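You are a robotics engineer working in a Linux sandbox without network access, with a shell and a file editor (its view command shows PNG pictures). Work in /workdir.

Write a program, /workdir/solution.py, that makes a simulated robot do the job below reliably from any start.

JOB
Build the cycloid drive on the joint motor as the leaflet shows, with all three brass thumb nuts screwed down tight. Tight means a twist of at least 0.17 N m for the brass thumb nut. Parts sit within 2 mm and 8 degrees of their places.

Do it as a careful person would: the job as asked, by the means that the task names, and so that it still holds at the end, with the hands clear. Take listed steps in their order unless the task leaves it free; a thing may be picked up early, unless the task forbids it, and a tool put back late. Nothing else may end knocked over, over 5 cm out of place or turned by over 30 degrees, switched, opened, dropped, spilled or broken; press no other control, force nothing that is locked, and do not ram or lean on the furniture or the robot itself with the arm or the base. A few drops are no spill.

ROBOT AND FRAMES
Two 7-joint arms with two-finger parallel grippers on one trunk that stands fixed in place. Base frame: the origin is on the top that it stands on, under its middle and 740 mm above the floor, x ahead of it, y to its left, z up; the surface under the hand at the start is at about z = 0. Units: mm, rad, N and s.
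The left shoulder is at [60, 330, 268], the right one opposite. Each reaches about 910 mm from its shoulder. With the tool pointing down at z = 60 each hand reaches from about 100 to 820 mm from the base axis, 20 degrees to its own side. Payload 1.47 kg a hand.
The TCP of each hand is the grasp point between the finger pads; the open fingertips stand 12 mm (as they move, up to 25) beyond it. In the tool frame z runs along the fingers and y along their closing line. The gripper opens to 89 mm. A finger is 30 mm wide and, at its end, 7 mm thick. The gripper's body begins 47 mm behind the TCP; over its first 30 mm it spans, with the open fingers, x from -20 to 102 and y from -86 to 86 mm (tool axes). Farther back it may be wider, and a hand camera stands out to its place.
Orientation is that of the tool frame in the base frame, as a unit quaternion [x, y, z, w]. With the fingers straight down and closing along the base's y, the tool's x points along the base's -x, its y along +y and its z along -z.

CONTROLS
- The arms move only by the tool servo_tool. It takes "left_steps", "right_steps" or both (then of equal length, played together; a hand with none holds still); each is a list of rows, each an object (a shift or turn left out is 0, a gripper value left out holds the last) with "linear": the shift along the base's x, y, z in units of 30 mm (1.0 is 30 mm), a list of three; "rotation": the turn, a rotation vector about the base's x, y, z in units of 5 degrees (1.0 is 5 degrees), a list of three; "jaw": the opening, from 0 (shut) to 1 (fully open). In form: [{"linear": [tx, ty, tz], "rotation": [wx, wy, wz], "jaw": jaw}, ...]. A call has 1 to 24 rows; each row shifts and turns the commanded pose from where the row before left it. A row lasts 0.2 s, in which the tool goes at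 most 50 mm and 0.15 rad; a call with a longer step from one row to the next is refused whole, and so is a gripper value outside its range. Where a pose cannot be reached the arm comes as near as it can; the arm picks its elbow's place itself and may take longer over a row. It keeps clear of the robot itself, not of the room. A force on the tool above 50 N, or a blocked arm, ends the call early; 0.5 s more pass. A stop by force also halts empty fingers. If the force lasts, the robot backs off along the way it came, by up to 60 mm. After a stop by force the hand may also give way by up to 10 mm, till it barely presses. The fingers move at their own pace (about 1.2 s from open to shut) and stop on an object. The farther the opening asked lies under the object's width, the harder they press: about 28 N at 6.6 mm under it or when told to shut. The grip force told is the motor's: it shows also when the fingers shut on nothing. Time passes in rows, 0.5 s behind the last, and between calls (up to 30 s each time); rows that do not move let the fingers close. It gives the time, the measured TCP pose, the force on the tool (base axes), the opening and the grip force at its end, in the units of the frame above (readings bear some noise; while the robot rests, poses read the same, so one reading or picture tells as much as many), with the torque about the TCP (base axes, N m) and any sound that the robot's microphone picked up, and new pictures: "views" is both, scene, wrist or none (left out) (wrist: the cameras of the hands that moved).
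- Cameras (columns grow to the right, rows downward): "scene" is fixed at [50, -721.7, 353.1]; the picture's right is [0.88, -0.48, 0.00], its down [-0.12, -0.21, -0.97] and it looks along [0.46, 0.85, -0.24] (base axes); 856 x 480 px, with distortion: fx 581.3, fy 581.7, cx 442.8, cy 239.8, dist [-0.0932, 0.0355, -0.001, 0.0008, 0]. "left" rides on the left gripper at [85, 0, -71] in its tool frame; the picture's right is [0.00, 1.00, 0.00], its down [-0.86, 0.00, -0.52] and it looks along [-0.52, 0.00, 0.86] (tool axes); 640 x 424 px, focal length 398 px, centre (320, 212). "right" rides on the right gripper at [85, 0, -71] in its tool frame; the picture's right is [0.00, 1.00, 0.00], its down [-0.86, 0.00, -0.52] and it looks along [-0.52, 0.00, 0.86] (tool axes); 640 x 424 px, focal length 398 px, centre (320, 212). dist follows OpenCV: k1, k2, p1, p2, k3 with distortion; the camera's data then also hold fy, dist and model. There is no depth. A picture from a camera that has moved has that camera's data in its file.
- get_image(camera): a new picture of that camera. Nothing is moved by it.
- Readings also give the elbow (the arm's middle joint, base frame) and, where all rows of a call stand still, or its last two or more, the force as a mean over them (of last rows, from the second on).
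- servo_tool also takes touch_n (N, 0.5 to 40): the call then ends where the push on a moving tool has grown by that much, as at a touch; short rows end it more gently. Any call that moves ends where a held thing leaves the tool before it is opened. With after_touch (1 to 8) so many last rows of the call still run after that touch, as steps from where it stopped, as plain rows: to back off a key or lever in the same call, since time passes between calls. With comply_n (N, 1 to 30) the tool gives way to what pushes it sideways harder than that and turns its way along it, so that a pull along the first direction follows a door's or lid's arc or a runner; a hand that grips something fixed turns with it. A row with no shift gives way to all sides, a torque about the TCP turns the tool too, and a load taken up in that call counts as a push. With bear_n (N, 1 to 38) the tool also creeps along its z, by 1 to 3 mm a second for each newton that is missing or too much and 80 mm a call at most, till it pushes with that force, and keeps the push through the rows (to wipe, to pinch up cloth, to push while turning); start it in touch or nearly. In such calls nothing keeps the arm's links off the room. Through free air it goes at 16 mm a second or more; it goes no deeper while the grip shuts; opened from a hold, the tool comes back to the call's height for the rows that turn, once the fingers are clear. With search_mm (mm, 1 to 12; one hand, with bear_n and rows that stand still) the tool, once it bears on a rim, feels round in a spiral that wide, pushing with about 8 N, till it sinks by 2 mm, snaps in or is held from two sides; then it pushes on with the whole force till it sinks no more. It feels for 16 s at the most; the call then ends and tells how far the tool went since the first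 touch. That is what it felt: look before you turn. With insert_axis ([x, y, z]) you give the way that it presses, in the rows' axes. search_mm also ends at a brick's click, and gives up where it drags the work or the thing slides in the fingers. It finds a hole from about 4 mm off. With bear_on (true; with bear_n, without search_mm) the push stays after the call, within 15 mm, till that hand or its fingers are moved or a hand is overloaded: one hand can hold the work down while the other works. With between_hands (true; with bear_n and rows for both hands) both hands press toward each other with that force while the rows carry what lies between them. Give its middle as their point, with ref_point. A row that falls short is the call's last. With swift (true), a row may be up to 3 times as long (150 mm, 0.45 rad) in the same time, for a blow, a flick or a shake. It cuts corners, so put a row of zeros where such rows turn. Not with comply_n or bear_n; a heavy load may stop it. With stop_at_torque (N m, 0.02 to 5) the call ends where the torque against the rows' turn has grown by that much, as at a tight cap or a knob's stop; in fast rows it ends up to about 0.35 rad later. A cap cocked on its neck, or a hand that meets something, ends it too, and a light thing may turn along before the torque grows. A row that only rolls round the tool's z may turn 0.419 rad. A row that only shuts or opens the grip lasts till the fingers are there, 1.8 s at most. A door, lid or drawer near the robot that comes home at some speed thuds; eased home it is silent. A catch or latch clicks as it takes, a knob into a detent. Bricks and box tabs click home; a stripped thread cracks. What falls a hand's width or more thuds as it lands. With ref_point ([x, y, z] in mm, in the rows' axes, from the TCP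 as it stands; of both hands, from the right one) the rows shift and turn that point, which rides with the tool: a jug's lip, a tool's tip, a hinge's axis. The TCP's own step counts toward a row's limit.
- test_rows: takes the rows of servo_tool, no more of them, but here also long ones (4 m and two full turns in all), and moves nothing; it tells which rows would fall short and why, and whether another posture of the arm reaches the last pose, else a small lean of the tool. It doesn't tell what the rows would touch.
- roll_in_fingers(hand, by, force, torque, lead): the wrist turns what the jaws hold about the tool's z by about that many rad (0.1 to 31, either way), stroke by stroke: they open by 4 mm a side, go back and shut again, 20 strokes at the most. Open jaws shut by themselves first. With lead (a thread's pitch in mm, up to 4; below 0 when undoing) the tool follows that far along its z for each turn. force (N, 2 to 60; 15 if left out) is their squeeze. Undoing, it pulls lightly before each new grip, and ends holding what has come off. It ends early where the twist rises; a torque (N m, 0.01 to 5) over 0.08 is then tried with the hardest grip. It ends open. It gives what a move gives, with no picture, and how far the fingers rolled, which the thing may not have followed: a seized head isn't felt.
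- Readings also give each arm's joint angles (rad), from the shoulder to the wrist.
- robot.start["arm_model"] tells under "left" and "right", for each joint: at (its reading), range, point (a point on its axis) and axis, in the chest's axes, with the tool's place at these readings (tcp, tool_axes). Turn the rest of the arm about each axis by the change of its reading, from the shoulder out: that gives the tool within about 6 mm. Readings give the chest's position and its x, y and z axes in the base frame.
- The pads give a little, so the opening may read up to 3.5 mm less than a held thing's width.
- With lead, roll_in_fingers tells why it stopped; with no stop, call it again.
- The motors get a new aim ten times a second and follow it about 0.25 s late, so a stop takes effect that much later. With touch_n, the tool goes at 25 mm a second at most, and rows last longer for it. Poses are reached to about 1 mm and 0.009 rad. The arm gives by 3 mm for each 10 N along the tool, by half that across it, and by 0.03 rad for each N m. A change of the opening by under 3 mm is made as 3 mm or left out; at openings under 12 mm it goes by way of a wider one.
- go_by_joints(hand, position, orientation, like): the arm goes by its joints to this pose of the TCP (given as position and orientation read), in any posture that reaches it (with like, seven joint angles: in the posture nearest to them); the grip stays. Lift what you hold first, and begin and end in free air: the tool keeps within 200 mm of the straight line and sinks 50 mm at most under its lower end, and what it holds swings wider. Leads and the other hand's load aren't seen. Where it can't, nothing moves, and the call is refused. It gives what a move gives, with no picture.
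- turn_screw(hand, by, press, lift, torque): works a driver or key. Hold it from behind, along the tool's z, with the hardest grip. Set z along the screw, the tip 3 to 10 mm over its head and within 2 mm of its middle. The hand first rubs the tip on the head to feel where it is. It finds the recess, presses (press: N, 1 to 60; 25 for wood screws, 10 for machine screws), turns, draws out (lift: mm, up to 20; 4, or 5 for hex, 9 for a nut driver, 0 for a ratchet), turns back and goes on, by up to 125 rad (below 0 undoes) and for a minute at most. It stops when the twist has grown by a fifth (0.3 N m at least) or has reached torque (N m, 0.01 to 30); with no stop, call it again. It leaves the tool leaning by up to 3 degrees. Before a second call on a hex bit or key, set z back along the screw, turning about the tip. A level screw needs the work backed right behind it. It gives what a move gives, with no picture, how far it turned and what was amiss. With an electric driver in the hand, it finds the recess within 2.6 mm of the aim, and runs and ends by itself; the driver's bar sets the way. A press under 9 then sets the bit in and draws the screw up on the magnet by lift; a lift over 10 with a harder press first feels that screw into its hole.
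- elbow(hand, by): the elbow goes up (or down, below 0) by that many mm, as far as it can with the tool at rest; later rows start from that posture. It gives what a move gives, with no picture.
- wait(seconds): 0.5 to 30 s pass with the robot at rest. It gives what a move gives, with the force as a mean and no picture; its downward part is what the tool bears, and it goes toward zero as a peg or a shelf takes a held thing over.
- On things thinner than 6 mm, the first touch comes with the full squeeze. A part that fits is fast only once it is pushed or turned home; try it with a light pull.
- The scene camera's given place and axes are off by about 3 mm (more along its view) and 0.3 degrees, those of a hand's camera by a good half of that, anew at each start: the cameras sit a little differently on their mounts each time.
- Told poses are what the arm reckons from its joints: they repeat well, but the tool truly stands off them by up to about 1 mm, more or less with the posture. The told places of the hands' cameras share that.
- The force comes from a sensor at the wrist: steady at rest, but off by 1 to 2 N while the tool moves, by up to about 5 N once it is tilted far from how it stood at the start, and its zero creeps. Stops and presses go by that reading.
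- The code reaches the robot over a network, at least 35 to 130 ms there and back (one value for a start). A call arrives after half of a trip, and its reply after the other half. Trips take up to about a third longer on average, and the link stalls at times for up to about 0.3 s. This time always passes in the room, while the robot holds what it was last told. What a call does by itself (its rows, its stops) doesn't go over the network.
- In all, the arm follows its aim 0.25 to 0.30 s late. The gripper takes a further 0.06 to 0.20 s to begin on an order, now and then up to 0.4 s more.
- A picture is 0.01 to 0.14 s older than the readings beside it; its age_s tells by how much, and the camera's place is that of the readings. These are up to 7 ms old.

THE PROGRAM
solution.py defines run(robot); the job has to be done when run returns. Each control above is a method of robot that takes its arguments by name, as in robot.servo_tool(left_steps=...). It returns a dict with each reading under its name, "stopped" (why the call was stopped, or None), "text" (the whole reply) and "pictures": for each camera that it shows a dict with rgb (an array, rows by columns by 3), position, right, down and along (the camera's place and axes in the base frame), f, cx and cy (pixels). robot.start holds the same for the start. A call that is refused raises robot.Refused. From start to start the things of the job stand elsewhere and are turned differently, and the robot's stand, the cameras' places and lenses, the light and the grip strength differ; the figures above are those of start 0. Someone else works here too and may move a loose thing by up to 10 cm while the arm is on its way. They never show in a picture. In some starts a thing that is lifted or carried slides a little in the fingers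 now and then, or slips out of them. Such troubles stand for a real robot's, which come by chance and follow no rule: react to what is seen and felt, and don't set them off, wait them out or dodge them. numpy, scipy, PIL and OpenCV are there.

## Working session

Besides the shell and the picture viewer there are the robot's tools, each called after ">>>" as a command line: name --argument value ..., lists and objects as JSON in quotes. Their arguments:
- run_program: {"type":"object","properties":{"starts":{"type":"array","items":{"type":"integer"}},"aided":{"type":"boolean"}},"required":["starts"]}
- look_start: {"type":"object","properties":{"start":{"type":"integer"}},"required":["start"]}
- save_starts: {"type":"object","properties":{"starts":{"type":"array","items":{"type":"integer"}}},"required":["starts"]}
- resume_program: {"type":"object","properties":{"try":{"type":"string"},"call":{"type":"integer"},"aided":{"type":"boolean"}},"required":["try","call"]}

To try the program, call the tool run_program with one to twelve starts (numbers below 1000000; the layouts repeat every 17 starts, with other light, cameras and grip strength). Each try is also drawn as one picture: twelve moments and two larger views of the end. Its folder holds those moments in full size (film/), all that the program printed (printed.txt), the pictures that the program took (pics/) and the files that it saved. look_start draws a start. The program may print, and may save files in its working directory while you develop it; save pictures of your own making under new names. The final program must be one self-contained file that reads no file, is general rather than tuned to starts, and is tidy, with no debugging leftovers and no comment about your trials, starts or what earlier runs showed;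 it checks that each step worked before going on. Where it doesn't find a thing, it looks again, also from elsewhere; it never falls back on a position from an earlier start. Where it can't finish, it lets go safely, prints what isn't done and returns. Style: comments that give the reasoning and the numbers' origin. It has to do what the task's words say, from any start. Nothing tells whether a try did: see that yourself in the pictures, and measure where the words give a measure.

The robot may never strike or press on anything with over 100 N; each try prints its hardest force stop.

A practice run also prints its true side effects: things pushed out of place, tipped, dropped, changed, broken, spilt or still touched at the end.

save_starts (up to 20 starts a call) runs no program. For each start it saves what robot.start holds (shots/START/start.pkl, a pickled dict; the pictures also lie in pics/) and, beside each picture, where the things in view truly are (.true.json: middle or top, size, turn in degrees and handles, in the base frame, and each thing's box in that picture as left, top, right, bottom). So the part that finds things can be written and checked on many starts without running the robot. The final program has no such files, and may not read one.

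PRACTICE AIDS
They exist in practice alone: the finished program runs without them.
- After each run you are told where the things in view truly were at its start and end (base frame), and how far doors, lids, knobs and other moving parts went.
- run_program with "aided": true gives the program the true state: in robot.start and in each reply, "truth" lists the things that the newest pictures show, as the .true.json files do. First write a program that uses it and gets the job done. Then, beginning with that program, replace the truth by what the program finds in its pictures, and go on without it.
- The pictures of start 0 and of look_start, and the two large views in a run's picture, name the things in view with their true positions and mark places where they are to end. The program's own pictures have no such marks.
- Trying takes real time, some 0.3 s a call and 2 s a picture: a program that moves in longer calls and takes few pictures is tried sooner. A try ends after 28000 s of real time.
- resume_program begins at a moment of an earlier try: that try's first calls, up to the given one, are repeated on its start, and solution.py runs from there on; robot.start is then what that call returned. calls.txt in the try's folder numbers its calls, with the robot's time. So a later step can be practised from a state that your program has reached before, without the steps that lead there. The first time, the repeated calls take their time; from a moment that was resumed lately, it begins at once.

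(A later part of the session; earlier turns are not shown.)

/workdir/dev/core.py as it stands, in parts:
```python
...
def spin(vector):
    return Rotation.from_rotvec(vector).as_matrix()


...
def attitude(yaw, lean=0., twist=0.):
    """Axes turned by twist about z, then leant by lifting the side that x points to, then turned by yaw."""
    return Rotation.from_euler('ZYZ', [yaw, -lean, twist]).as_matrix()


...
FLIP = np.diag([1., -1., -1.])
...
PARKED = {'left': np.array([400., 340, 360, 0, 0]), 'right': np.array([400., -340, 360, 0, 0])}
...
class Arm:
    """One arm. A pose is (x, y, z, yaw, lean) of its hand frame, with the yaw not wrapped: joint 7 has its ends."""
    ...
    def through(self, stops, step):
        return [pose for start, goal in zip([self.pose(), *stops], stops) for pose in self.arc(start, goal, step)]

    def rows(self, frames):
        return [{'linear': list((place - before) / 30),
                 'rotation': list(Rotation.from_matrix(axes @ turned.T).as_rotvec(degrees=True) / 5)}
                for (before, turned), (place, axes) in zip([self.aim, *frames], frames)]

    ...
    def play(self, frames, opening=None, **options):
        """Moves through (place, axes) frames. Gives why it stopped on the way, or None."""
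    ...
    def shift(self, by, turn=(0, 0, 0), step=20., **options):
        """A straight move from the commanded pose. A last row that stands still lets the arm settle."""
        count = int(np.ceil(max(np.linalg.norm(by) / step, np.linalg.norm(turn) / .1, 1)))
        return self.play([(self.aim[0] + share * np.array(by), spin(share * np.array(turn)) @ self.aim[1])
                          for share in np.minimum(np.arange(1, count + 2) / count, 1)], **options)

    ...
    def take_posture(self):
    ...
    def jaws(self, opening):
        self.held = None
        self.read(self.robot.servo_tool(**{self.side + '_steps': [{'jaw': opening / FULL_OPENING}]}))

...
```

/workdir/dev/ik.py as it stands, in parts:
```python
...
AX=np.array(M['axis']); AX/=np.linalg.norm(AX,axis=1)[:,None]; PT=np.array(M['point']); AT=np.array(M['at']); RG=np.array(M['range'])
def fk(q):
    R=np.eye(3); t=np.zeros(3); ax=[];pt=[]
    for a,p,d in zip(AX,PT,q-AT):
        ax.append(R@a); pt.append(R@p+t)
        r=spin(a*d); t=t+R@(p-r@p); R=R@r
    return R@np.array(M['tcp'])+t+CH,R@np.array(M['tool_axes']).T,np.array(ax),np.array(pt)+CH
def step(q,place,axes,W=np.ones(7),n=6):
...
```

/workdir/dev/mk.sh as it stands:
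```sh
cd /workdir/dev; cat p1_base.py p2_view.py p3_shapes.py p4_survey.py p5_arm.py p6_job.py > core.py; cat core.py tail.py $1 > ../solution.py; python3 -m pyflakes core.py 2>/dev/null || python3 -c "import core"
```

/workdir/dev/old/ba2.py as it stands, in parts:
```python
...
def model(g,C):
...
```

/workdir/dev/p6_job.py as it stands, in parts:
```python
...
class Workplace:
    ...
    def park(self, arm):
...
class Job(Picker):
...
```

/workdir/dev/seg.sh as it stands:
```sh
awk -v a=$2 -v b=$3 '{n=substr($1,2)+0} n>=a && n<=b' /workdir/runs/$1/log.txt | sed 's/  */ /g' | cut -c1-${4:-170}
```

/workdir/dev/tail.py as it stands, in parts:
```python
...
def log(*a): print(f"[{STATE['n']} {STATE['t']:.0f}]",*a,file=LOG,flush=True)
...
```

```bash
cd /workdir/dev; sh seg.sh 034_start34 1200 1330 230; echo; sh seg.sh 034_start30 780 830 230; echo;  sh seg.sh 034_start30 1090 1140 230; ls /workdir/runs/034_start34; cat /workdir/layouts.txt | head -40
```

```text
[1202 2065] approach roller [237.03 56.64 7.07] tilt 1.57 yaw -1.30 left [227.39 53.98 28.17 0.27 0. ] cost 14.2 elbow [-171.1 195.2 398.1] swing -267
[1204 2066] identified roller [237.4 56.56 6.78] tilt 1.57 yaw 1.83 share 0.82
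[1207 2069] identified roller [237.54 56.58 6.68] tilt 1.57 yaw 1.83 share 0.79
[1213 2077] pick roller [ 9.99 0. -21.05] tilt 1.57 yaw 1.56 w 14.1 at [228. 54. 44.2]
[1216 2082] servo_tool left {'touch_n': 3} [208.1, 86.3, 27.7] [0.2, 0.4, 0.1] 14.1 stopped in row 10 (left hand): the force on the tool changed by as much as was asked; the []
[1218 2084] set_aside roller [216.69 85.97 7. ] tilt 1.57 yaw 1.56 hand [206.69 85.97 108.07 0. 0. ]
[1222 2094] go_by_joints left {} [400.1, 339.5, 360.1] [0.0, 0.5, -0.4] 25.6 []
[1224 2099] approach roller [216.69 85.97 7. ] tilt 1.57 yaw 1.56 left [216.54 75.97 28.1 -1.59 0. ] cost -6.9 elbow [-169.1 256.2 443. ] swing -234
[1226 2100] identified roller [216.37 87.49 7. ] tilt 1.57 yaw 0.14 share 0.71
[1229 2103] identified roller [216.92 86.31 7.02] tilt 1.57 yaw 1.59 share 0.76
[1235 2111] pick roller [-10.61 0. -21.48] tilt 1.57 yaw -3.11 w 14.1 at [216.9 75.5 43.9]
[1237 2118] servo_tool left {} [316.3, 153.9, 58.3] [0.6, 0.0, 1.3] 14.1 stopped in row 15 (left hand): the arm was blocked (forearm on something outside); the com []
[1237 2118] travel no left [324.55 164.58 43.7 -1.6 1.15]
[1237 2118] travel no left [366.07 177.43 43.7 -1.5 1.15]
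[1237 2118] travel no left [324.51 232.12 43.7 -1.4 1.15]
[1237 2118] travel no left [320.85 204.85 43.7 -2. 1.15]
[1237 2118] travel no left [373.51 176.09 43.7 -2. 1.15]
[1237 2118] travel no left [407.41 197.07 43.7 -1.4 1.15]
[1237 2118] travel no left [387.31 208.15 43.7 -1.9 1.15]
[1237 2118] travel no left [326.73 200.11 43.7 -2.5 1.15]
[1237 2118] travel no left [338.69 286.62 43.7 -1.2 1.15]
[1237 2118] travel no left [418.94 232.42 43.7 -1.3 1.15]
[1237 2118] travel no left [368.09 280.66 43.7 -1.2 1.15]
[1237 2118] travel no left [338.37 227.38 43.7 -2.4 1.15]
[1237 2118] travel no left [490.54 103.14 43.7 -1. 1.15]
[1237 2118] travel no left [426.5 232.57 43.7 -1.8 1.15]
[1237 2118] travel no left [405.72 156.96 43.7 -2.5 1.15]
[1237 2118] travel no left [470.2 173.11 43.7 -1.9 1.15]
[1237 2118] travel no left [469.71 210.93 43.7 -0.8 1.15]
[1237 2118] travel no left [421.26 192.34 43.7 -2.4 1.15]
[1237 2118] travel no left [504.92 205.82 43.7 -1.3 1.15]
[1237 2118] travel no left [463.79 263.69 43.7 -1.7 1.15]
[1240 2124] servo_tool left {'touch_n': 3} [217.5, 75.4, 28.0] [-0.1, 0.5, 0.4] 14.1 stopped in row 10 (left hand): the force on the tool changed by as much as was asked; the []
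[1242 2127] set_aside roller [216.69 85.97 7. ] tilt 1.57 yaw 1.67 hand [217.44 75.39 108.48 -1.5 -0. ]
[1246 2136] go_by_joints left {} [400.6, 339.8, 360.2] [-0.2, 0.3, -0.5] 25.6 []
[1248 2141] approach roller [216.69 85.97 7. ] tilt 1.57 yaw 1.67 left [217.7 76.02 28.1 -1.47 0. ] cost -6.5 elbow [-172. 249. 437.1] swing -240
[1250 2142] identified roller [212.55 86.02 7. ] tilt 1.57 yaw -3.12 share 0.71
[1253 2145] identified roller [212.3 85.01 6.92] tilt 1.57 yaw -1.52 share 0.76
[1259 2152] pick roller [-10.15 -0. -21.02] tilt 1.57 yaw -0.05 w 13.4 at [214. 75.1 44.4]
[1261 2159] servo_tool left {} [312.5, 150.3, 63.8] [0.6, 0.0, 0.9] 13.4 stopped in row 14 (left hand): the arm was blocked (forearm on something outside); the com []
[1261 2159] travel no left [324.55 164.35 43.08 -1.6 1.15]
[1261 2159] travel no left [366.09 177.21 43.08 -1.5 1.15]
[1261 2159] travel no left [392.42 162.82 43.08 -1.5 1.15]
[1261 2159] travel no left [379.81 208.53 43.08 -1.4 1.15]
[1261 2159] travel no left [333.02 258.79 43.08 -1.3 1.15]
[1261 2159] travel no left [287.48 190.95 43.08 -2.6 1.15]
[1261 2159] travel no left [399.74 161.5 43.08 -2. 1.15]
[1261 2159] travel no left [471.4 119.67 43.08 -1.5 1.15]
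[1261 2159] travel no left [326.55 199.97 43.08 -2.5 1.15]
[1261 2159] travel no left [455.92 170.44 43.08 -0.9 1.15]
[1261 2159] travel no left [310.57 238.91 43.08 -2.4 1.15]
[1261 2159] travel no left [338.2 227.23 43.08 -2.4 1.15]
[1261 2159] travel no left [483.55 158.76 43.08 -0.9 1.15]
[1261 2159] travel no left [476.32 214.46 43.08 -1.3 1.15]
[1261 2159] travel no left [405.53 156.82 43.08 -2.5 1.15]
[1261 2159] travel no left [470.13 172.89 43.08 -1.9 1.15]
[1261 2159] travel no left [498.53 201.9 43.08 -0.8 1.15]
[1261 2159] travel no left [497.76 161.21 43.08 -1.9 1.15]
[1261 2159] travel no left [463.77 263.46 43.08 -1.7 1.15]
[1261 2159] travel no left [527.19 193.03 43.08 -0.8 1.15]
[1264 2166] servo_tool left {'touch_n': 3} [217.3, 75.5, 27.7] [-0.1, 0.3, -0.1] 13.4 stopped in row 10 (left hand): the force on the tool changed by as much as was asked; the []
[1266 2169] set_aside roller [216.69 85.97 7. ] tilt 1.57 yaw -1.55 hand [217.41 75.84 108.05 -1.5 -0. ]
[1270 2178] go_by_joints left {} [400.5, 339.6, 360.1] [-0.1, 0.3, -0.3] 25.6 []
[1272 2184] approach roller [216.69 85.97 7. ] tilt 1.57 yaw -1.55 left [216.91 75.98 28.1 -1.55 0. ] cost -6.6 elbow [-169.9 253. 440.8] swing -236
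[1274 2185] identified roller [214.53 84.33 7.01] tilt 0.00 yaw -0.00 share 0.61
[1277 2187] identified roller [214.59 84.94 7. ] tilt 1.57 yaw -1.52 share 0.75
[1282 2194] pick roller [ -9.48 0. -20.93] tilt 1.57 yaw 0.03 w 14.1 at [214.6 75.4 44. ]
[1284 2200] servo_tool left {} [316.5, 155.2, 58.2] [0.5, -0.2, 1.2] 14.1 stopped in row 15 (left hand): the arm was blocked (forearm on something outside); the com []
[1284 2200] travel no left [324.55 164.54 42.44 -1.6 1.15]
[1284 2200] travel no left [366.08 177.39 42.44 -1.5 1.15]
[1284 2200] travel no left [324.52 232.07 42.44 -1.4 1.15]
[1284 2200] travel no left [320.84 204.81 42.44 -2. 1.15]
[1284 2200] travel no left [332.97 258.97 42.44 -1.3 1.15]
[1284 2200] travel no left [287.64 191.04 42.44 -2.6 1.15]
[1284 2200] travel no left [435.05 185.34 42.44 -1.4 1.15]
[1284 2200] travel no left [471.39 119.86 42.44 -1.5 1.15]
[1284 2200] travel no left [338.7 286.58 42.44 -1.2 1.15]
[1284 2200] travel no left [462.68 173.66 42.44 -1.4 1.15]
[1284 2200] travel no left [310.7 239.04 42.44 -2.4 1.15]
[1284 2200] travel no left [490.56 103.1 42.44 -1. 1.15]
[1284 2200] travel no left [365.97 215.67 42.44 -2.4 1.15]
[1284 2200] travel no left [405.68 156.93 42.44 -2.5 1.15]
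[1284 2200] travel no left [393.6 203.99 42.44 -2.4 1.15]
[1284 2200] travel no left [470.19 173.07 42.44 -1.9 1.15]
[1284 2200] travel no left [504.93 205.78 42.44 -1.3 1.15]
[1284 2200] travel no left [497.82 161.38 42.44 -1.9 1.15]
[1284 2200] travel no left [448.86 180.62 42.44 -2.4 1.15]
[1284 2200] travel no left [533.59 196.91 42.44 -1.3 1.15]
[1287 2208] servo_tool left {'touch_n': 3} [217.3, 76.1, 27.7] [-0.2, 0.6, 0.0] 13.4 stopped in row 10 (left hand): the force on the tool changed by as much as was asked; the []
[1289 2210] set_aside roller [216.69 85.97 7. ] tilt 1.57 yaw -1.47 hand [217.36 76.51 107.95 -1.5 -0. ]
[1293 2220] go_by_joints left {} [400.2, 339.7, 359.5] [-0.3, 0.3, -0.4] 25.6 []
[1295 2225] approach roller [216.69 85.97 7. ] tilt 1.57 yaw -1.47 left [217.7 76.02 28.1 -1.47 0. ] cost -6.5 elbow [-172.1 249. 435.9] swing -240
[1297 2226] identified roller [214.53 85.53 7. ] tilt 1.57 yaw -2.98 share 0.73
[1300 2229] identified roller [214.77 84.49 7.01] tilt 1.57 yaw 1.63 share 0.72
[1305 2235] pick roller [ -9.8 0. -21.82] tilt 1.57 yaw 3.09 w 14.1 at [215.9 75.1 44.4]
[1307 2241] servo_tool left {} [314.4, 150.7, 57.2] [0.4, 0.0, 0.8] 14.1 stopped in row 13 (left hand): the arm was blocked (forearm on something outside); the com []
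[1307 2241] travel no left [324.57 165.22 43.09 -1.6 1.15]
[1307 2241] travel no left [366.03 178.08 43.09 -1.5 1.15]
[1307 2241] travel no left [392.36 163.69 43.09 -1.5 1.15]
[1310 2246] servo_tool left {'touch_n': 3} [295.3, 219.9, 27.3] [0.3, -0.6, 2.1] 14.1 stopped in row 10 (left hand): the force on the tool changed by as much as was asked; the []
[1312 2248] servo_tool left {} [311.0, 249.9, 43.7] [0.3, -0.5, 0.9] 25.9 stopped in row 4 (left hand): the arm was blocked (forearm on something outside); the comm []
[1312 2248] set_aside roller [288.17 205.35 7. ] tilt 0.00 yaw 1.14 hand [311. 249.9 43.7 -2. 1.15]
[1316 2258] go_by_joints left {} [399.8, 340.0, 360.4] [-0.2, 0.2, -0.3] 25.9 []
[1318 2262] approach roller [288.17 205.35 7. ] tilt 0.00 yaw 1.14 left [288.17 205.35 28.1 -0.52 0. ] cost -12.0 elbow [-136. 171.9 427.2] swing -233
[1320 2263] identified roller [290.22 208.06 7. ] tilt 0.00 yaw -0.00 share 0.80
[1323 2266] identified roller [290.2 208.27 7.09] tilt 0.00 yaw -0.00 share 0.78
[1328 2274] pick roller [ -0.45 -0. -21.51] tilt 0.00 yaw 0.52 w 13.4 at [290.5 208. 44.4]
[1330 2275] located hand roller [ -0.56 0.3 -21.53] tilt 0.00 yaw 0.52 d [-0.11 0.3 -0.02] share 0.89

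[780 894] test right right hand would fall short: row 11, 12, 13, 14, 15 (row 11: the arm would meet the other arm; short by 21.0 m
[780 894] travel no right [133.07 128.93 188.1 2.36 0. ]
[781 894] test right right hand would fall short: row 11, 12, 13, 14, 15 (row 11: the arm would meet the other arm; short by 37.0 m
[782 894] test right right hand would fall short: row 10, 11, 12, 13, 14 (row 10: the arm would meet the other arm; short by 32.0 m
[782 894] travel no right [117.34 131. 188.1 0.52 0. ]
[783 894] test right right hand would fall short: row 11, 12, 13, 14, 15 (row 11: the arm would meet the other arm; short by 36.0 m
[784 894] test right right hand would fall short: row 10, 11, 12, 13, 14 (row 10: the arm would meet the other arm; short by 34.0 m
[784 894] travel no right [131. 144.66 188.1 1.05 0. ]
[785 894] test right right hand would fall short: row 11, 12, 13, 14, 15 (row 11: the arm would meet the other arm; short by 33.0 m
[786 894] test right right hand would fall short: row 10, 11, 12, 13, 14 (row 10: the arm would meet the other arm; short by 32.0 m
[786 894] travel no right [129.54 139.54 188.1 0.79 0. ]
[787 894] test right right hand would fall short: row 11, 12, 13, 14, 15 (row 11: the arm would meet the other arm; short by 30.0 m
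[788 894] test right right hand would fall short: row 11, 12, 13, 14, 15 (row 11: the arm would meet the other arm; short by 28.0 m
[788 894] travel no right [129.54 132.46 188.1 2.36 0. ]
[789 894] test right right hand would fall short: row 11, 12, 13, 14, 15 (row 11: the arm would meet the other arm; short by 36.0 m
[790 894] test right right hand would fall short: row 10, 11, 12, 13, 14 (row 10: the arm would meet the other arm; short by 32.0 m
[790 894] travel no right [121.67 133.5 188.1 0.52 0. ]
[791 894] test right right hand would fall short: row 11, 12, 13, 14, 15 (row 11: the arm would meet the other arm; short by 40.0 m
[792 894] test right right hand would fall short: row 10, 11, 12, 13, 14 (row 10: the arm would meet the other arm; short by 38.0 m
[792 894] travel no right [123.5 140.33 188.1 2.09 0. ]
[793 894] test right right hand would fall short: row 11, 12, 13, 14, 15 (row 11: the arm would meet the other arm; short by 34.0 m
[794 894] test right right hand would fall short: row 10, 11, 12, 13, 14 (row 10: the arm would meet the other arm; short by 31.0 m
[794 894] travel no right [126. 136. 188.1 0.52 0. ]
[795 894] test right right hand would fall short: row 11, 12, 13, 14, 15 (row 11: the arm would meet the other arm; short by 34.0 m
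[796 894] test right right hand would fall short: row 11, 12, 13, 14, 15 (row 11: the arm would meet the other arm; short by 33.0 m
[796 894] travel no right [126. 136. 188.1 2.36 0. ]
[797 894] test right right hand would fall short: row 11, 12, 13, 14, 15 (row 11: the arm would meet the other arm; short by 33.0 m
[798 894] test right right hand would fall short: row 10, 11, 12, 13, 14 (row 10: the arm would meet the other arm; short by 31.0 m
[798 894] travel no right [133.07 143.07 188.1 0.79 0. ]
[799 894] test right right hand would fall short: row 11, 12, 13, 14, 15 (row 11: the arm would meet the other arm; short by 32.0 m
[800 894] test right right hand would fall short: row 10, 11, 12, 13, 14 (row 10: the arm would meet the other arm; short by 31.0 m
[800 894] travel no right [130.33 138.5 188.1 0.52 0. ]
[801 894] test right right hand would fall short: row 11, 12, 13, 14, 15 (row 11: the arm would meet the other arm; short by 24.0 m
[802 894] test right right hand would fall short: row 12, 13, 14, 15, 16 (row 12: the arm would meet the other arm; short by 23.0 m
[802 894] travel no right [134.66 131. 188.1 2.62 0. ]
[803 894] test right right hand would fall short: row 11, 12, 13, 14, 15 (row 11: the arm would meet the other arm; short by 40.0 m
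[804 894] test right right hand would fall short: row 11, 12, 13, 14, 15 (row 11: the arm would meet the other arm; short by 38.0 m
[804 894] travel no right [122.46 139.54 188.1 2.36 0. ]
[805 894] test right right hand would fall short: row 11, 12, 13, 14, 15 (row 11: the arm would meet the other arm; short by 38.0 m
[806 894] test right right hand would fall short: row 10, 11, 12, 13, 14 (row 10: the arm would meet the other arm; short by 35.0 m
[806 894] travel no right [116.34 133.41 188.1 0.26 0. ]
[807 894] test right right hand would fall short: row 11, 12, 13, 14, 15 (row 11: the arm would meet the other arm; short by 30.0 m
[808 894] test right right hand would fall short: row 12, 13, 14, 15, 16 (row 12: the arm would meet the other arm; short by 27.0 m
[808 894] travel no right [130.33 133.5 188.1 2.62 0. ]
[809 894] test right right hand would fall short: row 11, 12, 13, 14, 15 (row 11: the arm would meet the other arm; short by 36.0 m
[810 894] test right right hand would fall short: row 10, 11, 12, 13, 14 (row 10: the arm would meet the other arm; short by 34.0 m
[810 894] travel no right [121.17 134.71 188.1 0.26 0. ]
[813 923] approach roller [126. 136. 7.] tilt 0.00 yaw 0.00 left [128.59 126.34 28.1 -1.31 0. ] cost -9.2 elbow [-234.1 302.9 308.1] swing -287
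[815 924] identified roller [124.73 135.58 7. ] tilt 0.00 yaw 0.00 share 0.80
[816 926] servo_tool left {} [131.2, 126.8, 188.9] [0.2, -0.3, 0.2] 24.1 stopped in row 1 (left hand): the arm was blocked (forearm on something outside); the comm []
[818 927] identified roller [124.76 135.25 7. ] tilt 0.00 yaw 0.00 share 0.88
[819 929] servo_tool left {} [133.1, 127.5, 188.9] [0.2, -0.4, 0.3] 24.1 stopped in row 1 (left hand): the arm was blocked (forearm on something outside); the comm []
[821 930] servo_tool left {} [134.1, 128.2, 189.1] [0.4, -0.3, 0.3] 24.1 stopped in row 1 (left hand): the arm was blocked (forearm on something outside); the comm []
[826 939] pick roller [-10.36 -0. -20.37] tilt 0.00 yaw 1.31 w 14.1 at [127.2 125.3 43.4]
[829 944] servo_tool left {'touch_n': 3} [205.9, 102.4, 27.4] [0.2, -0.3, 0.7] 14.1 stopped in row 10 (left hand): the force on the tool changed by as much as was asked; the []

[1090 1217] test right right hand would fall short: row 12, 13, 14, 15, 16 (row 12: the arm would meet the other arm; short by 30.0 m
[1090 1217] travel no right [230. 238. 193.1 2.62 0. ]
[1091 1232] go_by_joints left {} [400.6, 340.0, 360.3] [-0.1, -0.3, 0.6] 0.0 []
[1094 1237] approach roller [230. 238. 7.] tilt 0.00 yaw 0.00 left [235.4 234.88 30.61 -0.52 -0.3 ] cost -8.7 elbow [-82. 171.9 477.1] swing -207
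[1096 1238] identified roller [229.41 238.55 7. ] tilt 0.00 yaw 0.00 share 0.79
[1099 1241] identified roller [229.29 238.35 7.07] tilt 0.00 yaw -0.00 share 0.78
[1104 1249] pick roller [ 2.62 0. -24.14] tilt 0.30 yaw 0.54 w 14.1 at [245.8 228.8 73.9]
[1107 1254] servo_tool left {'touch_n': 3} [261.7, 160.1, 30.8] [0.1, -0.6, 0.8] 14.1 stopped in row 10 (left hand): the force on the tool changed by as much as was asked; the []
[1109 1257] set_aside roller [258.86 162.5 7. ] tilt 0.00 yaw -0.18 hand [280.49 144.29 107.28 -0.7 -0.3 ]
[1111 1259] approach roller [258.86 162.5 7. ] tilt 0.00 yaw -0.18 left [258.86 162.5 28.1 -0.79 0. ] cost -11.9 elbow [-156.1 250. 456. ] swing -200
[1113 1260] identified roller [258.2 163.1 7. ] tilt 0.00 yaw 0.00 share 0.89
[1116 1263] identified roller [258.26 163.2 7.06] tilt 0.00 yaw -0.00 share 0.83
[1121 1270] pick roller [ -0.73 -0. -21.04] tilt 0.00 yaw 0.79 w 14.1 at [258.5 162.9 44.1]
[1123 1271] located hand roller [ -1.08 0.08 -21.08] tilt 0.00 yaw 0.79 d [-0.34 0.08 -0.04] share 0.89
[1126 1276] DROPPED roller [349. -27.8 110. ]
[1126 1276] travel RAISED Missed()
[1128 1282] servo_tool left {} [422.6, 161.6, 360.4] [0.2, -0.3, 0.6] 21.8 stopped in row 22 (left hand): the arm was blocked (forearm on something outside); the com []
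[1128 1282] travel no left [400. 340. 360. 0. 0.]
[1130 1285] go_by_joints left {} [400.2, 340.1, 360.6] [0.0, -0.4, 0.5] 21.8 []
P.pkl
calls.txt
film
film.png
log.txt
pics
printed.txt
solution.py
0 [462.1, 354.9, 373.3] [462.8, -1.0, 369.3] [  50.  -721.7  353.1] [0.0, 0.1, 268.1]
    bronze roller [397.0, 255.0, 7.0] [14.0, 14.0, 14.0] -110.0 0 {}
    bronze roller [221.0, 187.0, 7.0] [14.0, 14.0, 14.0] 35.0 0 {}
    bronze roller [553.0, 264.0, 7.0] [14.0, 14.0, 14.0] 132.0 0 {}
    bronze roller [360.0, 454.0, 7.0] [14.0, 14.0, 14.0] 80.0 0 {}
    bronze roller [363.0, 354.0, 7.0] [14.0, 14.0, 14.0] -90.0 0 {}
    bronze roller [425.0, 188.0, 7.0] [14.0, 14.0, 14.0] -5.0 0 {}
    small bearing [266.0, -175.0, 7.0] [22.0, 22.0, 14.0] 74.0 0 {}
    large bearing [488.0, 16.0, 5.0] [37.0, 37.0, 10.0] -72.0 0 {}
    lobed disc [332.0, -166.0, 9.0] [68.0, 70.0, 18.0] -86.0 0 {}
    output hub [174.0, -219.0, 25.0] [54.0, 54.0, 50.0] 143.0 0 {}
    three-armed cover [471.0, -170.0, 9.0] [131.0, 116.0, 18.0] -89.0 0 {}
    brass thumb nut [198.0, -113.0, 7.0] [24.0, 24.0, 13.0] 128.0 0 {}
    brass thumb nut [421.0, 373.0, 7.0] [24.0, 24.0, 13.0] -65.0 0 {}
    brass thumb nut [262.0, 131.0, 7.0] [24.0, 24.0, 13.0] -130.0 0 {}
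    cycloid drive leaflet [657.0, -69.0, 133.0] [420.0, 193.0, 265.0] -88.0 0 {}
1 [333.7, 203.9, 358.9] [373.1, -120.8, 310.9] [ 185.6 -781.6  408.8] [0.0, -0.1, 268.2]
    bronze roller [448.0, 132.0, 7.0] [14.0, 14.0, 14.0] -132.0 0 {}
    bronze roller [381.0, 278.0, 7.0] [14.0, 14.0, 14.0] -77.0 0 {}
    bronze roller [196.0, 221.0, 7.0] [14.0, 14.0, 14.0] -14.0 0 {}
    bronze roller [323.0, 224.0, 7.0] [14.0, 14.0, 14.0] -44.0 0 {}
    bronze roller [523.0, 53.0, 7.0] [14.0, 14.0, 14.0] -118.0 0 {}
    bronze roller [491.0, -8.0, 7.0] [14.0, 14.0, 14.0] -136.0 0 {}
    bronze roller [277.0, 272.0, 7.0] [14.0, 14.0, 14.0] 82.0 0 {}
    bronze roller [470.0, 45.0, 7.0] [14.0, 14.0, 14.0] 144.0 0 {}
    small bearing [141.0, 55.0, 7.0] [22.0, 22.0, 14.0] -31.0 0 {}
    large bearing [136.0, -182.0, 5.0] [37.0, 37.0, 10.0] 144.0 0 {}
    lobed disc [347.0, -124.0, 9.0] [68.0, 70.0, 18.0] -70.0 0 {}
    output hub [331.0, -236.0, 25.0] [54.0, 54.0, 50.0] 86.0 0 {}
    three-armed cover [474.0, -185.0, 9.0] [131.0, 116.0, 18.0] -94.0 0 {}
    brass thumb nut [277.0, 149.0, 7.0] [24.0, 24.0, 13.0] -88.0 0 {}
    brass thumb nut [315.0, 416.0, 7.0] [24.0, 24.0, 13.0] 179.0 0 {}
    brass thumb nut [208.0, 93.0, 7.0] [24.0, 24.0, 13.0] -30.0 0 {}
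2 [308.1, 241.4, 385.1] [319.1, -31.4, 377.8] [  93.9 -646.2  728.5] [0.0, -0.1, 268.1]
    bronze roller [523.0, 314.0, 7.0] [14.0, 14.0, 14.0] -16.0 0 {}
    bronze roller [448.0, 249.0, 7.0] [14.0, 14.0, 14.0] 36.0 0 {}
    bronze roller [379.0, 285.0, 7.0] [14.0, 14.0, 14.0] -81.0 0 {}
    bronze roller [397.0, 169.0, 7.0] [14.0, 14.0, 14.0] 62.0 0 {}
    bronze roller [288.0, 376.0, 7.0] [14.0, 14.0, 14.0] 168.0 0 {}
    bronze roller [224.0, 348.0, 7.0] [14.0, 14.0, 14.0] -162.0 0 {}
```

```bash
cd /workdir/dev; head -c 1500 /workdir/runs/034_start30/calls.txt; echo; grep -E "^ *(811|812|813|816|1127|1128)\b" /workdir/runs/034_start30/calls.txt | cut -c1-400; cat ik.py; cat t_elbow5.py | head -60; grep -h "cpu" /workdir/runs/03[0-4]*/log.txt; ls /workdir/runs/034_start30/film /workdir/runs/034_start30/pics | head -30
```

```text
1 1.6 s servo_tool
2 5.1 s go_by_joints
3 6.3 s servo_tool
4 10.1 s go_by_joints
5 11.5 s servo_tool
6 12.5 s wait
7 12.6 s get_image
8 14.6 s servo_tool
9 15.7 s wait
10 15.7 s get_image
11 17.6 s servo_tool
12 18.6 s wait
13 18.7 s get_image
14 21.1 s servo_tool
15 22.1 s wait
16 22.2 s get_image
17 23.3 s servo_tool
18 24.9 s servo_tool
19 25.9 s wait
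20 25.9 s get_image
21 27.8 s servo_tool
22 28.9 s wait
23 28.9 s get_image
24 30.8 s servo_tool
25 31.8 s wait
26 31.9 s get_image
27 33.9 s servo_tool
28 35.0 s wait
29 35.0 s get_image
30 36.3 s servo_tool
31 39.2 s go_by_joints
32 39.3 s test_rows
33 44.8 s servo_tool
34 47.0 s servo_tool
35 48.1 s wait
36 48.1 s get_image
37 48.3 s test_rows
38 51.3 s servo_tool
39 52.3 s wait
40 52.3 s get_image
41 52.5 s test_rows
42 55.7 s servo_tool
43 56.8 s wait
44 56.8 s get_image
45 57.0 s test_rows
46 60.2 s servo_tool
47 61.2 s wait
48 61.3 s get_image
49 63.2 s test_rows
50 68.6 s servo_tool
51 70.5 s go_by_joints
52 70.6 s test_rows
53 75.0 s servo_tool
54 76.0 s wait
55 76.0 s get_image
56 76.2 s test_rows
57 79.2 s servo_tool
58 80.2 s wait
59 80.3 s get_image
60 80.5 s test_rows
61 83.7 s servo_tool
62 84.7 s wait
63 84.8 s get_image
64 84.9 s test_rows
65 88.1 s servo_tool
66 89.2 s wait
67 89.2 s get_image
68 103.6 s servo_tool
69 103.7 s test_rows
70 106.4 s servo_tool
71 107.5 s wait
72 107.5 s get_image
73 109.0 s servo_tool
74 110.0 s wait
75 110.1 s get_image
76 111.2 s servo_tool
77 111.2 s test_rows
78 112.2 s ser
811 918.0 s servo_tool
812 918.1 s test_rows
813 923.3 s servo_tool
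816 926.2 s servo_tool
1127 1276.0 s test_rows
1128 1281.5 s servo_tool
import pickle,numpy as np
from core import *
S=pickle.load(open('/workdir/shots/7/start.pkl','rb'))
M=S['arm_model']['left']; CH=np.array([0,0,268.])
AX=np.array(M['axis']); AX/=np.linalg.norm(AX,axis=1)[:,None]; PT=np.array(M['point']); AT=np.array(M['at']); RG=np.array(M['range'])
def fk(q):
    R=np.eye(3); t=np.zeros(3); ax=[];pt=[]
    for a,p,d in zip(AX,PT,q-AT):
        ax.append(R@a); pt.append(R@p+t)
        r=spin(a*d); t=t+R@(p-r@p); R=R@r
    return R@np.array(M['tcp'])+t+CH,R@np.array(M['tool_axes']).T,np.array(ax),np.array(pt)+CH
def step(q,place,axes,W=np.ones(7),n=6):
    p0,R0,_,_=fk(q); rv=Rotation.from_matrix(axes@FLIP@R0.T).as_rotvec()
    for s in np.arange(1,n+1)/n:
      for _ in range(2):
        p,R,ax,pt=fk(q)
        e=np.r_[(p0+(place-p0)*s-p)/300,Rotation.from_matrix(spin(rv*s)@R0@R.T).as_rotvec()]
        J=np.r_[np.cross(ax,p-pt).T/300,ax.T]
        q=q+W*(J.T@np.linalg.solve((J*W)@J.T+1e-5*np.eye(6),e))
    return q
if __name__=='__main__':
    np.set_printoptions(suppress=True,precision=2,linewidth=200)
    D=pickle.load(open('/workdir/runs/024_start7/D.pkl','rb'))
    for way,qq,el in D:
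        if way is None: q=np.array(qq); print('reset',fk(q)[3][3],el); continue
        for p in way: q=step(q,p[:3],attitude(*p[3:]))
        print(fk(q)[3][3].round(),np.round(el),q-qq)
from ik import *
np.set_printoptions(suppress=True,precision=2,linewidth=200)
class R: start=S
a=Arm(R,'left'); a.joints=np.array([-1.026,-0.663,0.675,2.082,0.398,1.602,-0.443]); s=PARKED['left']; a.aim=(s[:3],attitude(0)); a.yaw=0
g=backed(np.array([379.86,280.93,34.28,-0.32,0.5]),160); way=np.array([s]+a.through([g],35)); way[:,2]=360; way=a.through([*way,g],45.5)
q=a.joints; E=a.elbow_way(way)[1::2]
for p,e in zip(way,E): q=step(q,p[:3],attitude(*p[3:])); print(p,e,q)
[306 433] cpu 92 elbow y (276.1, 33, [274.1, -14.0, 360.0])
[308 470] cpu 81 elbow y (414.9, 1, [349.6, 302.8, 376.5])
[269 387] cpu 59 elbow y (508.0, 1, [337.5, 316.6, 358.2])
[362 528] cpu 122 elbow y (364.1, 1, [425.0, 183.1, 281.4])
[625 1237] cpu 53 elbow y (517.2, 1, [390.9, 248.4, 333.6])
[610 1285] cpu 69 elbow y (500.1, 1, [336.5, 317.7, 361.0])
[714 1449] cpu 64 elbow y (537.2, 1, [377.7, 267.8, 315.1])
[694 1364] cpu 70 elbow y (401.2, 490, [334.6, 28.1, 360.2])
[681 1665] cpu 75 elbow y (457.0, 644, [303.1, 34.9, 107.0])
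[778 1467] cpu 95 elbow y (429.0, 395, [495.5, 370.6, 28.0])
[1186 1357] cpu 224 grip 28.6 28.4 elbow y (455.0, 816, [131.2, 126.8, 188.9])
[1433 2120] cpu 239 grip 23.8 19.4 elbow y (528.0, 1432, [400.9, 339.4, 360.8])
[1110 1612] cpu 321 grip 23.6 23.5 elbow y (401.0, 1, [364.7, 142.5, 346.3])
[1599 2632] cpu 312 grip 27.7 22.0 elbow y (541.0, 1310, [295.3, 219.9, 27.3])
/workdir/runs/034_start30/film:
00_0s.png
01_34s.png
02_80s.png
03_130s.png
04_188s.png
05_322s.png
06_457s.png
07_704s.png
08_824s.png
09_962s.png
10_1195s.png
11_1357s.png

/workdir/runs/034_start30/pics:
000_left.json
000_left.png
000_right.json
000_right.png
000_scene.json
000_scene.png
009_left.json
009_left.png
012_left.json
012_left.png
016_left.json
016_left.png
019_left.json
019_left.png
024_right.json
```

View /workdir/runs/034_start30/film.png

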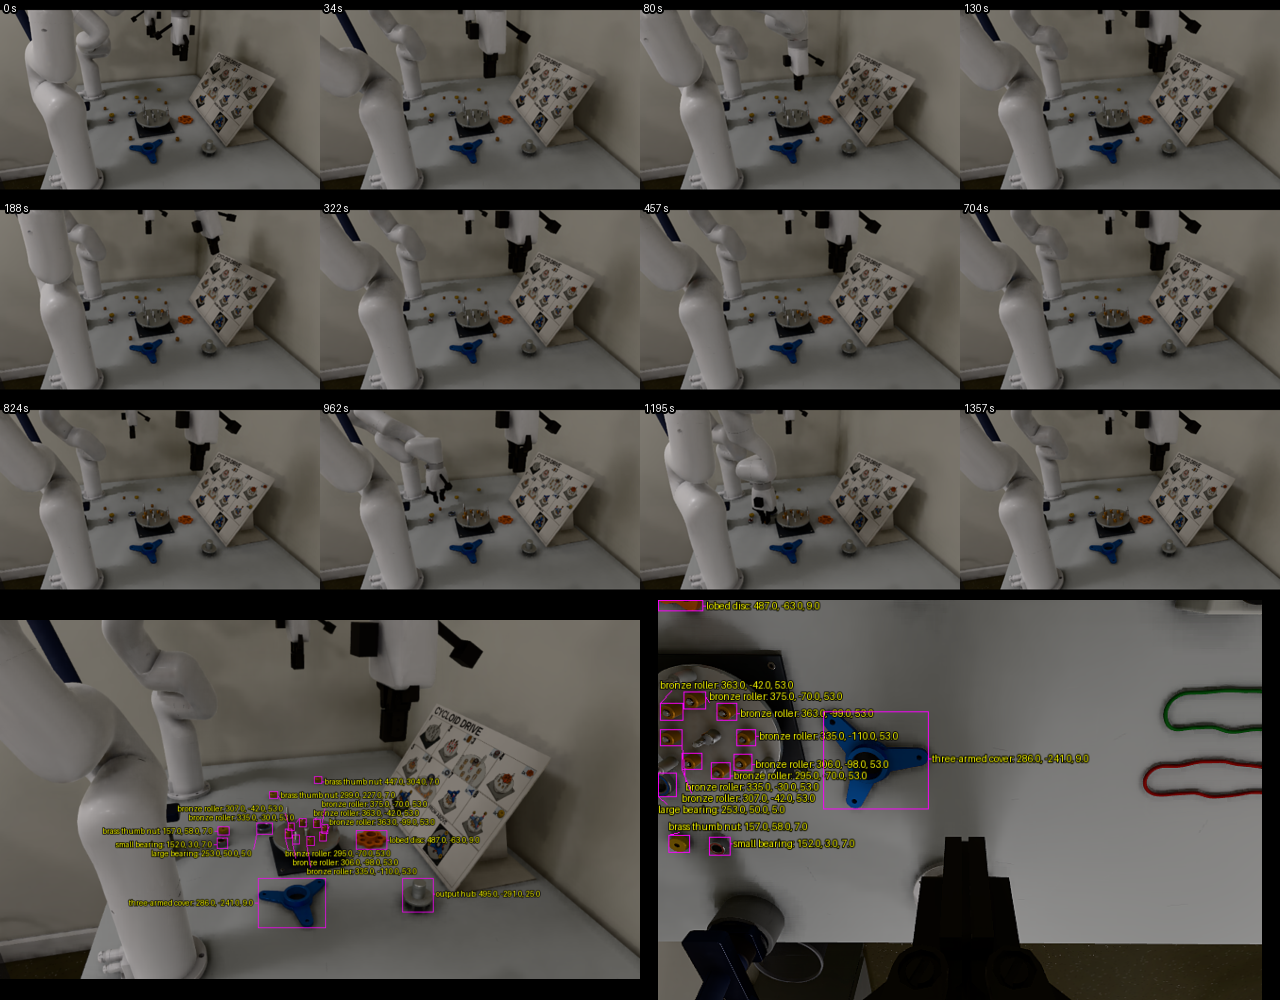

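```bash
cd /workdir/dev; cat > t_elbow6.py <<'E'
from ik import *
np.set_printoptions(suppress=True,precision=2,linewidth=200)
print(RG.T); print(PT+CH); print(AX); print(AT)
class R: start=S
a=Arm(R,'left'); q0=np.array([-1.026,-0.663,0.675,2.082,0.398,1.602,-0.443]); s=PARKED['left']; a.aim=(s[:3],attitude(0)); a.yaw=0
def run(q,s,g,hi=360):
    a.aim=(s[:3],attitude(*s[3:])); a.yaw=s[3]
    way=np.array([s]+a.through([g],35)); way[:,2]=max(hi,s[2],g[2]) if hi else way[:,2]; way=a.through([*way,g],45.5)
    for i,p in enumerate(way):
        q=step(q,p[:3],attitude(*p[3:]))
        if i%3==0 or i==len(way)-1: print(p,fk(q)[3][3].round(),q)
    print(); return q
g=np.array([128.59,126.34,188.1,-1.31,0]); q=run(q0,s,g); q=run(q,g,g-[0,0,160,0,0],0)
g=np.array([216.5,76,44,-1.59,0]); q=run(q0,s,g); q=run(q,g,np.array([324.55,164.58,43.7,-1.6,1.15]),0)
E
python3 t_elbow6.py; sh seg.sh 034_start30 1105 1130 230 | grep approach
```

```text
[[-3.05 -2.02 -3.05 -0.05 -3.05 -1.66 -3.05]
 [ 3.05  2.06  3.05  3.16  3.05  3.11  3.05]]
[[ 60.  330.  268. ]
 [ 60.  330.  268. ]
 [ -8.1 536.7 464.3]
 [ 32.5 521.7 494.1]
 [313.  327.4 577. ]
 [313.  327.4 577. ]
 [370.4 277.6 480. ]]
[[ 0.    0.   -1.  ]
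 [ 0.95  0.31  0.  ]
 [ 0.23 -0.71 -0.67]
 [ 0.59  0.65 -0.48]
 [-0.75  0.65 -0.04]
 [ 0.66  0.76  0.  ]
 [ 0.   -0.    1.  ]]
[ 1.25 -0.84 -0.7   2.22 -0.5   1.61 -2.43]
[400. 340. 360.   0.   0.] [ 12. 187. 525.] [-1.03 -0.66  0.68  2.08  0.39  1.6  -0.45]
[364.04 254.34 360.    -0.28   0.  ] [-39. 174. 501.] [-0.83 -0.8   0.66  2.14  0.46  1.68 -0.56]
[309.01 188.36 360.    -0.56   0.  ] [-92. 180. 475.] [-0.63 -0.94  0.64  2.19  0.51  1.76 -0.68]
[242.66 145.49 360.    -0.84   0.  ] [-141.  204.  447.] [-0.43 -1.07  0.6   2.23  0.54  1.85 -0.79]
[173.04 126.5  360.    -1.12   0.  ] [-181.  243.  420.] [-0.24 -1.18  0.55  2.26  0.55  1.95 -0.91]
[128.59 126.34 317.02  -1.31   0.  ] [-212.  279.  378.] [-0.08 -1.34  0.57  2.42  0.6   1.95 -1.01]
[128.59 126.34 188.1   -1.31   0.  ] [-234.  303.  310.] [ 0.04 -1.55  0.82  2.78  0.85  1.79 -1.  ]

[128.59 126.34 188.1   -1.31   0.  ] [-234.  303.  310.] [ 0.04 -1.55  0.82  2.78  0.85  1.79 -1.  ]
[128.59 126.34  92.1   -1.31   0.  ] [-237.  334.  279.] [ 0.18 -1.6   1.19  2.96  1.2   1.66 -0.97]
[128.59 126.34  28.1   -1.31   0.  ] [-237.  344.  278.] [ 0.22 -1.54  1.53  3.01  1.52  1.55 -0.96]

[400. 340. 360.   0.   0.] [ 12. 187. 525.] [-1.03 -0.66  0.68  2.08  0.39  1.6  -0.45]
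[384.9  265.77 360.    -0.34   0.  ] [-22. 184. 515.] [-0.86 -0.72  0.69  2.1   0.44  1.64 -0.62]
[354.26 198.68 360.    -0.68   0.  ] [-57. 191. 504.] [-0.69 -0.79  0.69  2.11  0.47  1.67 -0.79]
[310.47 141.83 360.    -1.02   0.  ] [-92. 207. 492.] [-0.51 -0.85  0.69  2.13  0.5   1.71 -0.95]
[256.49  97.62 360.    -1.36   0.  ] [-124.  232.  481.] [-0.33 -0.91  0.69  2.15  0.53  1.75 -1.12]
[216.5   76.   314.86  -1.59   0.  ] [-155.  254.  460.] [-0.19 -1.    0.73  2.29  0.6   1.68 -1.25]
[216.5   76.   179.43  -1.59   0.  ] [-171.  254.  440.] [-0.14 -1.05  0.98  2.62  0.82  1.38 -1.29]
[216.5   76.    44.    -1.59   0.  ] [-141.  216.  455.] [-0.29 -0.89  1.47  2.75  1.19  0.99 -1.4 ]

[216.5   76.    44.    -1.59   0.  ] [-141.  216.  455.] [-0.29 -0.89  1.47  2.75  1.19  0.99 -1.4 ]
[252.55  96.77  43.91  -1.59   0.34] [-92. 214. 496.] [-0.38 -0.72  1.34  2.89  1.55  0.89 -1.94]
[285.81 122.69  43.82  -1.6    0.69] [ 17. 218. 540.] [-0.77 -0.44  1.27  2.91  1.67  1.   -2.52]
[315.54 153.37  43.73  -1.6    1.03] [149. 420. 537.] [-1.18  0.34  1.15  2.8   1.27  0.77 -2.82]
[324.55 164.58  43.7   -1.6    1.15] [163. 461. 515.] [-1.17  0.48  1.01  2.75  1.12  0.81 -2.84]

[1111 1259] approach roller [258.86 162.5 7. ] tilt 0.00 yaw -0.18 left [258.86 162.5 28.1 -0.79 0. ] cost -11.9 elbow [-156.1 250. 456. ] swing -200
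```

```bash
cd /workdir/dev; cat > exp_jump.py <<'E'
def predict(arm,poses):
    joints=arm.joints.copy()
    for pose in np.repeat(poses, 2, 0):
        axes = np.r_[arm.model['axis'], arm.model['tool_axes']]
        points = np.r_[arm.model['point'], [arm.model['tcp']]] + arm.chest
        for k, turn in reversed(list(enumerate(spin(axes[:7] * (joints - arm.model['at'])[:, None])))):
            axes[k:], points[k:] = axes[k:] @ turn.T, (points[k:] - points[k]) @ turn.T + points[k]
        turn = Rotation.from_matrix(attitude(*pose[3:]) @ FLIP @ axes[7:]).as_rotvec()
        slopes = np.c_[np.cross(axes[:7], points[7] - points[:7]) / 300, axes[:7]]
        joints = joints + slopes @ np.linalg.solve(slopes.T @ slopes + .003 * np.eye(6), np.r_[(pose[:3] - points[7]) / 300, turn])
    return joints,points[3]
def run(robot):
    job=Job(robot); L,R=job.arms
    job.park(R); job.park(L)
    def move(g,chunk=24,hi=None,step=35):
        s=L.pose(); way=np.array([s]+L.through([g],step))
        if hi: way[:,2]=hi
        way=L.through([*way,g],1.3*step)
        for i in range(0,len(way),chunk):
            w=way[i:i+chunk]; q,e=predict(L,w); fr=[(p[:3],attitude(*p[3:])) for p in w]
            t=robot.test_rows(left_steps=L.rows(fr))['text']
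            t0=robot.wait(seconds=.5)['t']; st=L.play(fr,24); t1=robot.wait(seconds=.5)['t']
            log(len(w),L.pose(),'el',L.elbow,'pred',e.round(),'q',L.joints,'dq',L.joints-q,f'{t1-t0:.1f}s',st and st[:80],'' if t.startswith('left hand: every') or len(t)<50 else t[:150])
            if st: return
    A=lambda *a:np.array(a,float)
    L.jaws(24)
    for chunk in (24,1):
        log('case 1',chunk); move(A(128.59,126.34,188.1,-1.31,0),hi=360); move(A(127,126,73,-1.31,0),chunk); move(A(127,126,200,-1.31,0)); L.shift([0,0,150]); L.take_posture()
    for chunk in (24,1):
        log('case 2',chunk); move(A(216.5,76,188,-1.59,0),hi=360); move(A(216.5,76,70,-1.59,0)); move(A(324.55,164.58,70,-1.6,1.15),chunk,step=20); L.shift([0,0,200]); L.take_posture()
    for chunk in (24,2):
        log('case 3',chunk); move(A(258.86,162.5,188,-.79,0),hi=360); move(A(258.86,162.5,70,-.79,0)); move(A(349,-27.8,130,-.8,0),step=20); move(PARKED['left'],chunk,hi=360); L.take_posture()
E
sh mk.sh exp_jump.py
```

```text
(no output)
```

>>> run_program --starts '[15]' --aided true

```text
start 15: the program ran to its end; ended at 191 s after 171 calls; force stops 4, the hardest at 85 N; side effects: none; picture: runs/035_start15/film.png
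truly, at the start (base frame, mm): bronze roller middle [164.0, 229.0, 7.0], turned 7.0 degrees; bronze roller middle [440.0, 46.0, 7.0], turned 155.0 degrees; bronze roller middle [562.0, 344.0, 7.0], turned 116.0 degrees; bronze roller middle [437.0, 408.0, 7.0], turned -35.0 degrees; bronze roller middle [344.0, 260.0, 7.0], turned 118.0 degrees; bronze roller middle [441.0, 110.0, 7.0], turned -166.0 degrees; bronze roller middle [394.0, 248.0, 7.0], turned -65.0 degrees; bronze roller middle [277.0, 483.0, 7.0], turned -99.0 degrees; small bearing middle [478.0, -8.0, 7.0], turned 13.0 degrees; large bearing middle [377.0, -107.0, 5.0], turned -30.0 degrees; lobed disc middle [212.0, -53.0, 9.0], turned 162.0 degrees; output hub middle [284.0, -158.0, 25.0], turned -24.0 degrees; three-armed cover middle [455.0, -243.0, 9.0], turned 159.0 degrees; brass thumb nut middle [295.0, 276.0, 7.0], turned -165.0 degrees; brass thumb nut middle [384.0, 424.0, 7.0], turned -76.0 degrees; brass thumb nut middle [266.0, 424.0, 7.0], turned 41.0 degrees
truly, at the end (base frame, mm): bronze roller middle [440.0, 46.0, 7.0], turned 155.0 degrees; bronze roller middle [562.0, 344.0, 7.0], turned 116.0 degrees; bronze roller middle [437.0, 408.0, 7.0], turned -35.0 degrees; bronze roller middle [344.0, 260.0, 7.0], turned 118.0 degrees; bronze roller middle [441.0, 110.0, 7.0], turned -166.0 degrees; bronze roller middle [394.0, 248.0, 7.0], turned -65.0 degrees; bronze roller middle [277.0, 483.0, 7.0], turned -99.0 degrees; small bearing middle [478.0, -8.0, 7.0], turned 13.0 degrees; large bearing middle [377.0, -107.0, 5.0], turned -30.0 degrees; lobed disc middle [212.0, -53.0, 9.0], turned 162.0 degrees; output hub middle [284.0, -158.0, 25.0], turned -24.0 degrees; three-armed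 cover middle [455.0, -243.0, 9.0], turned 159.0 degrees; brass thumb nut middle [295.0, 276.0, 7.0], turned -165.0 degrees; brass thumb nut middle [384.0, 424.0, 7.0], turned -76.0 degrees; cycloid drive leaflet middle [636.0, 82.0, 133.0], turned -96.0 degrees
```

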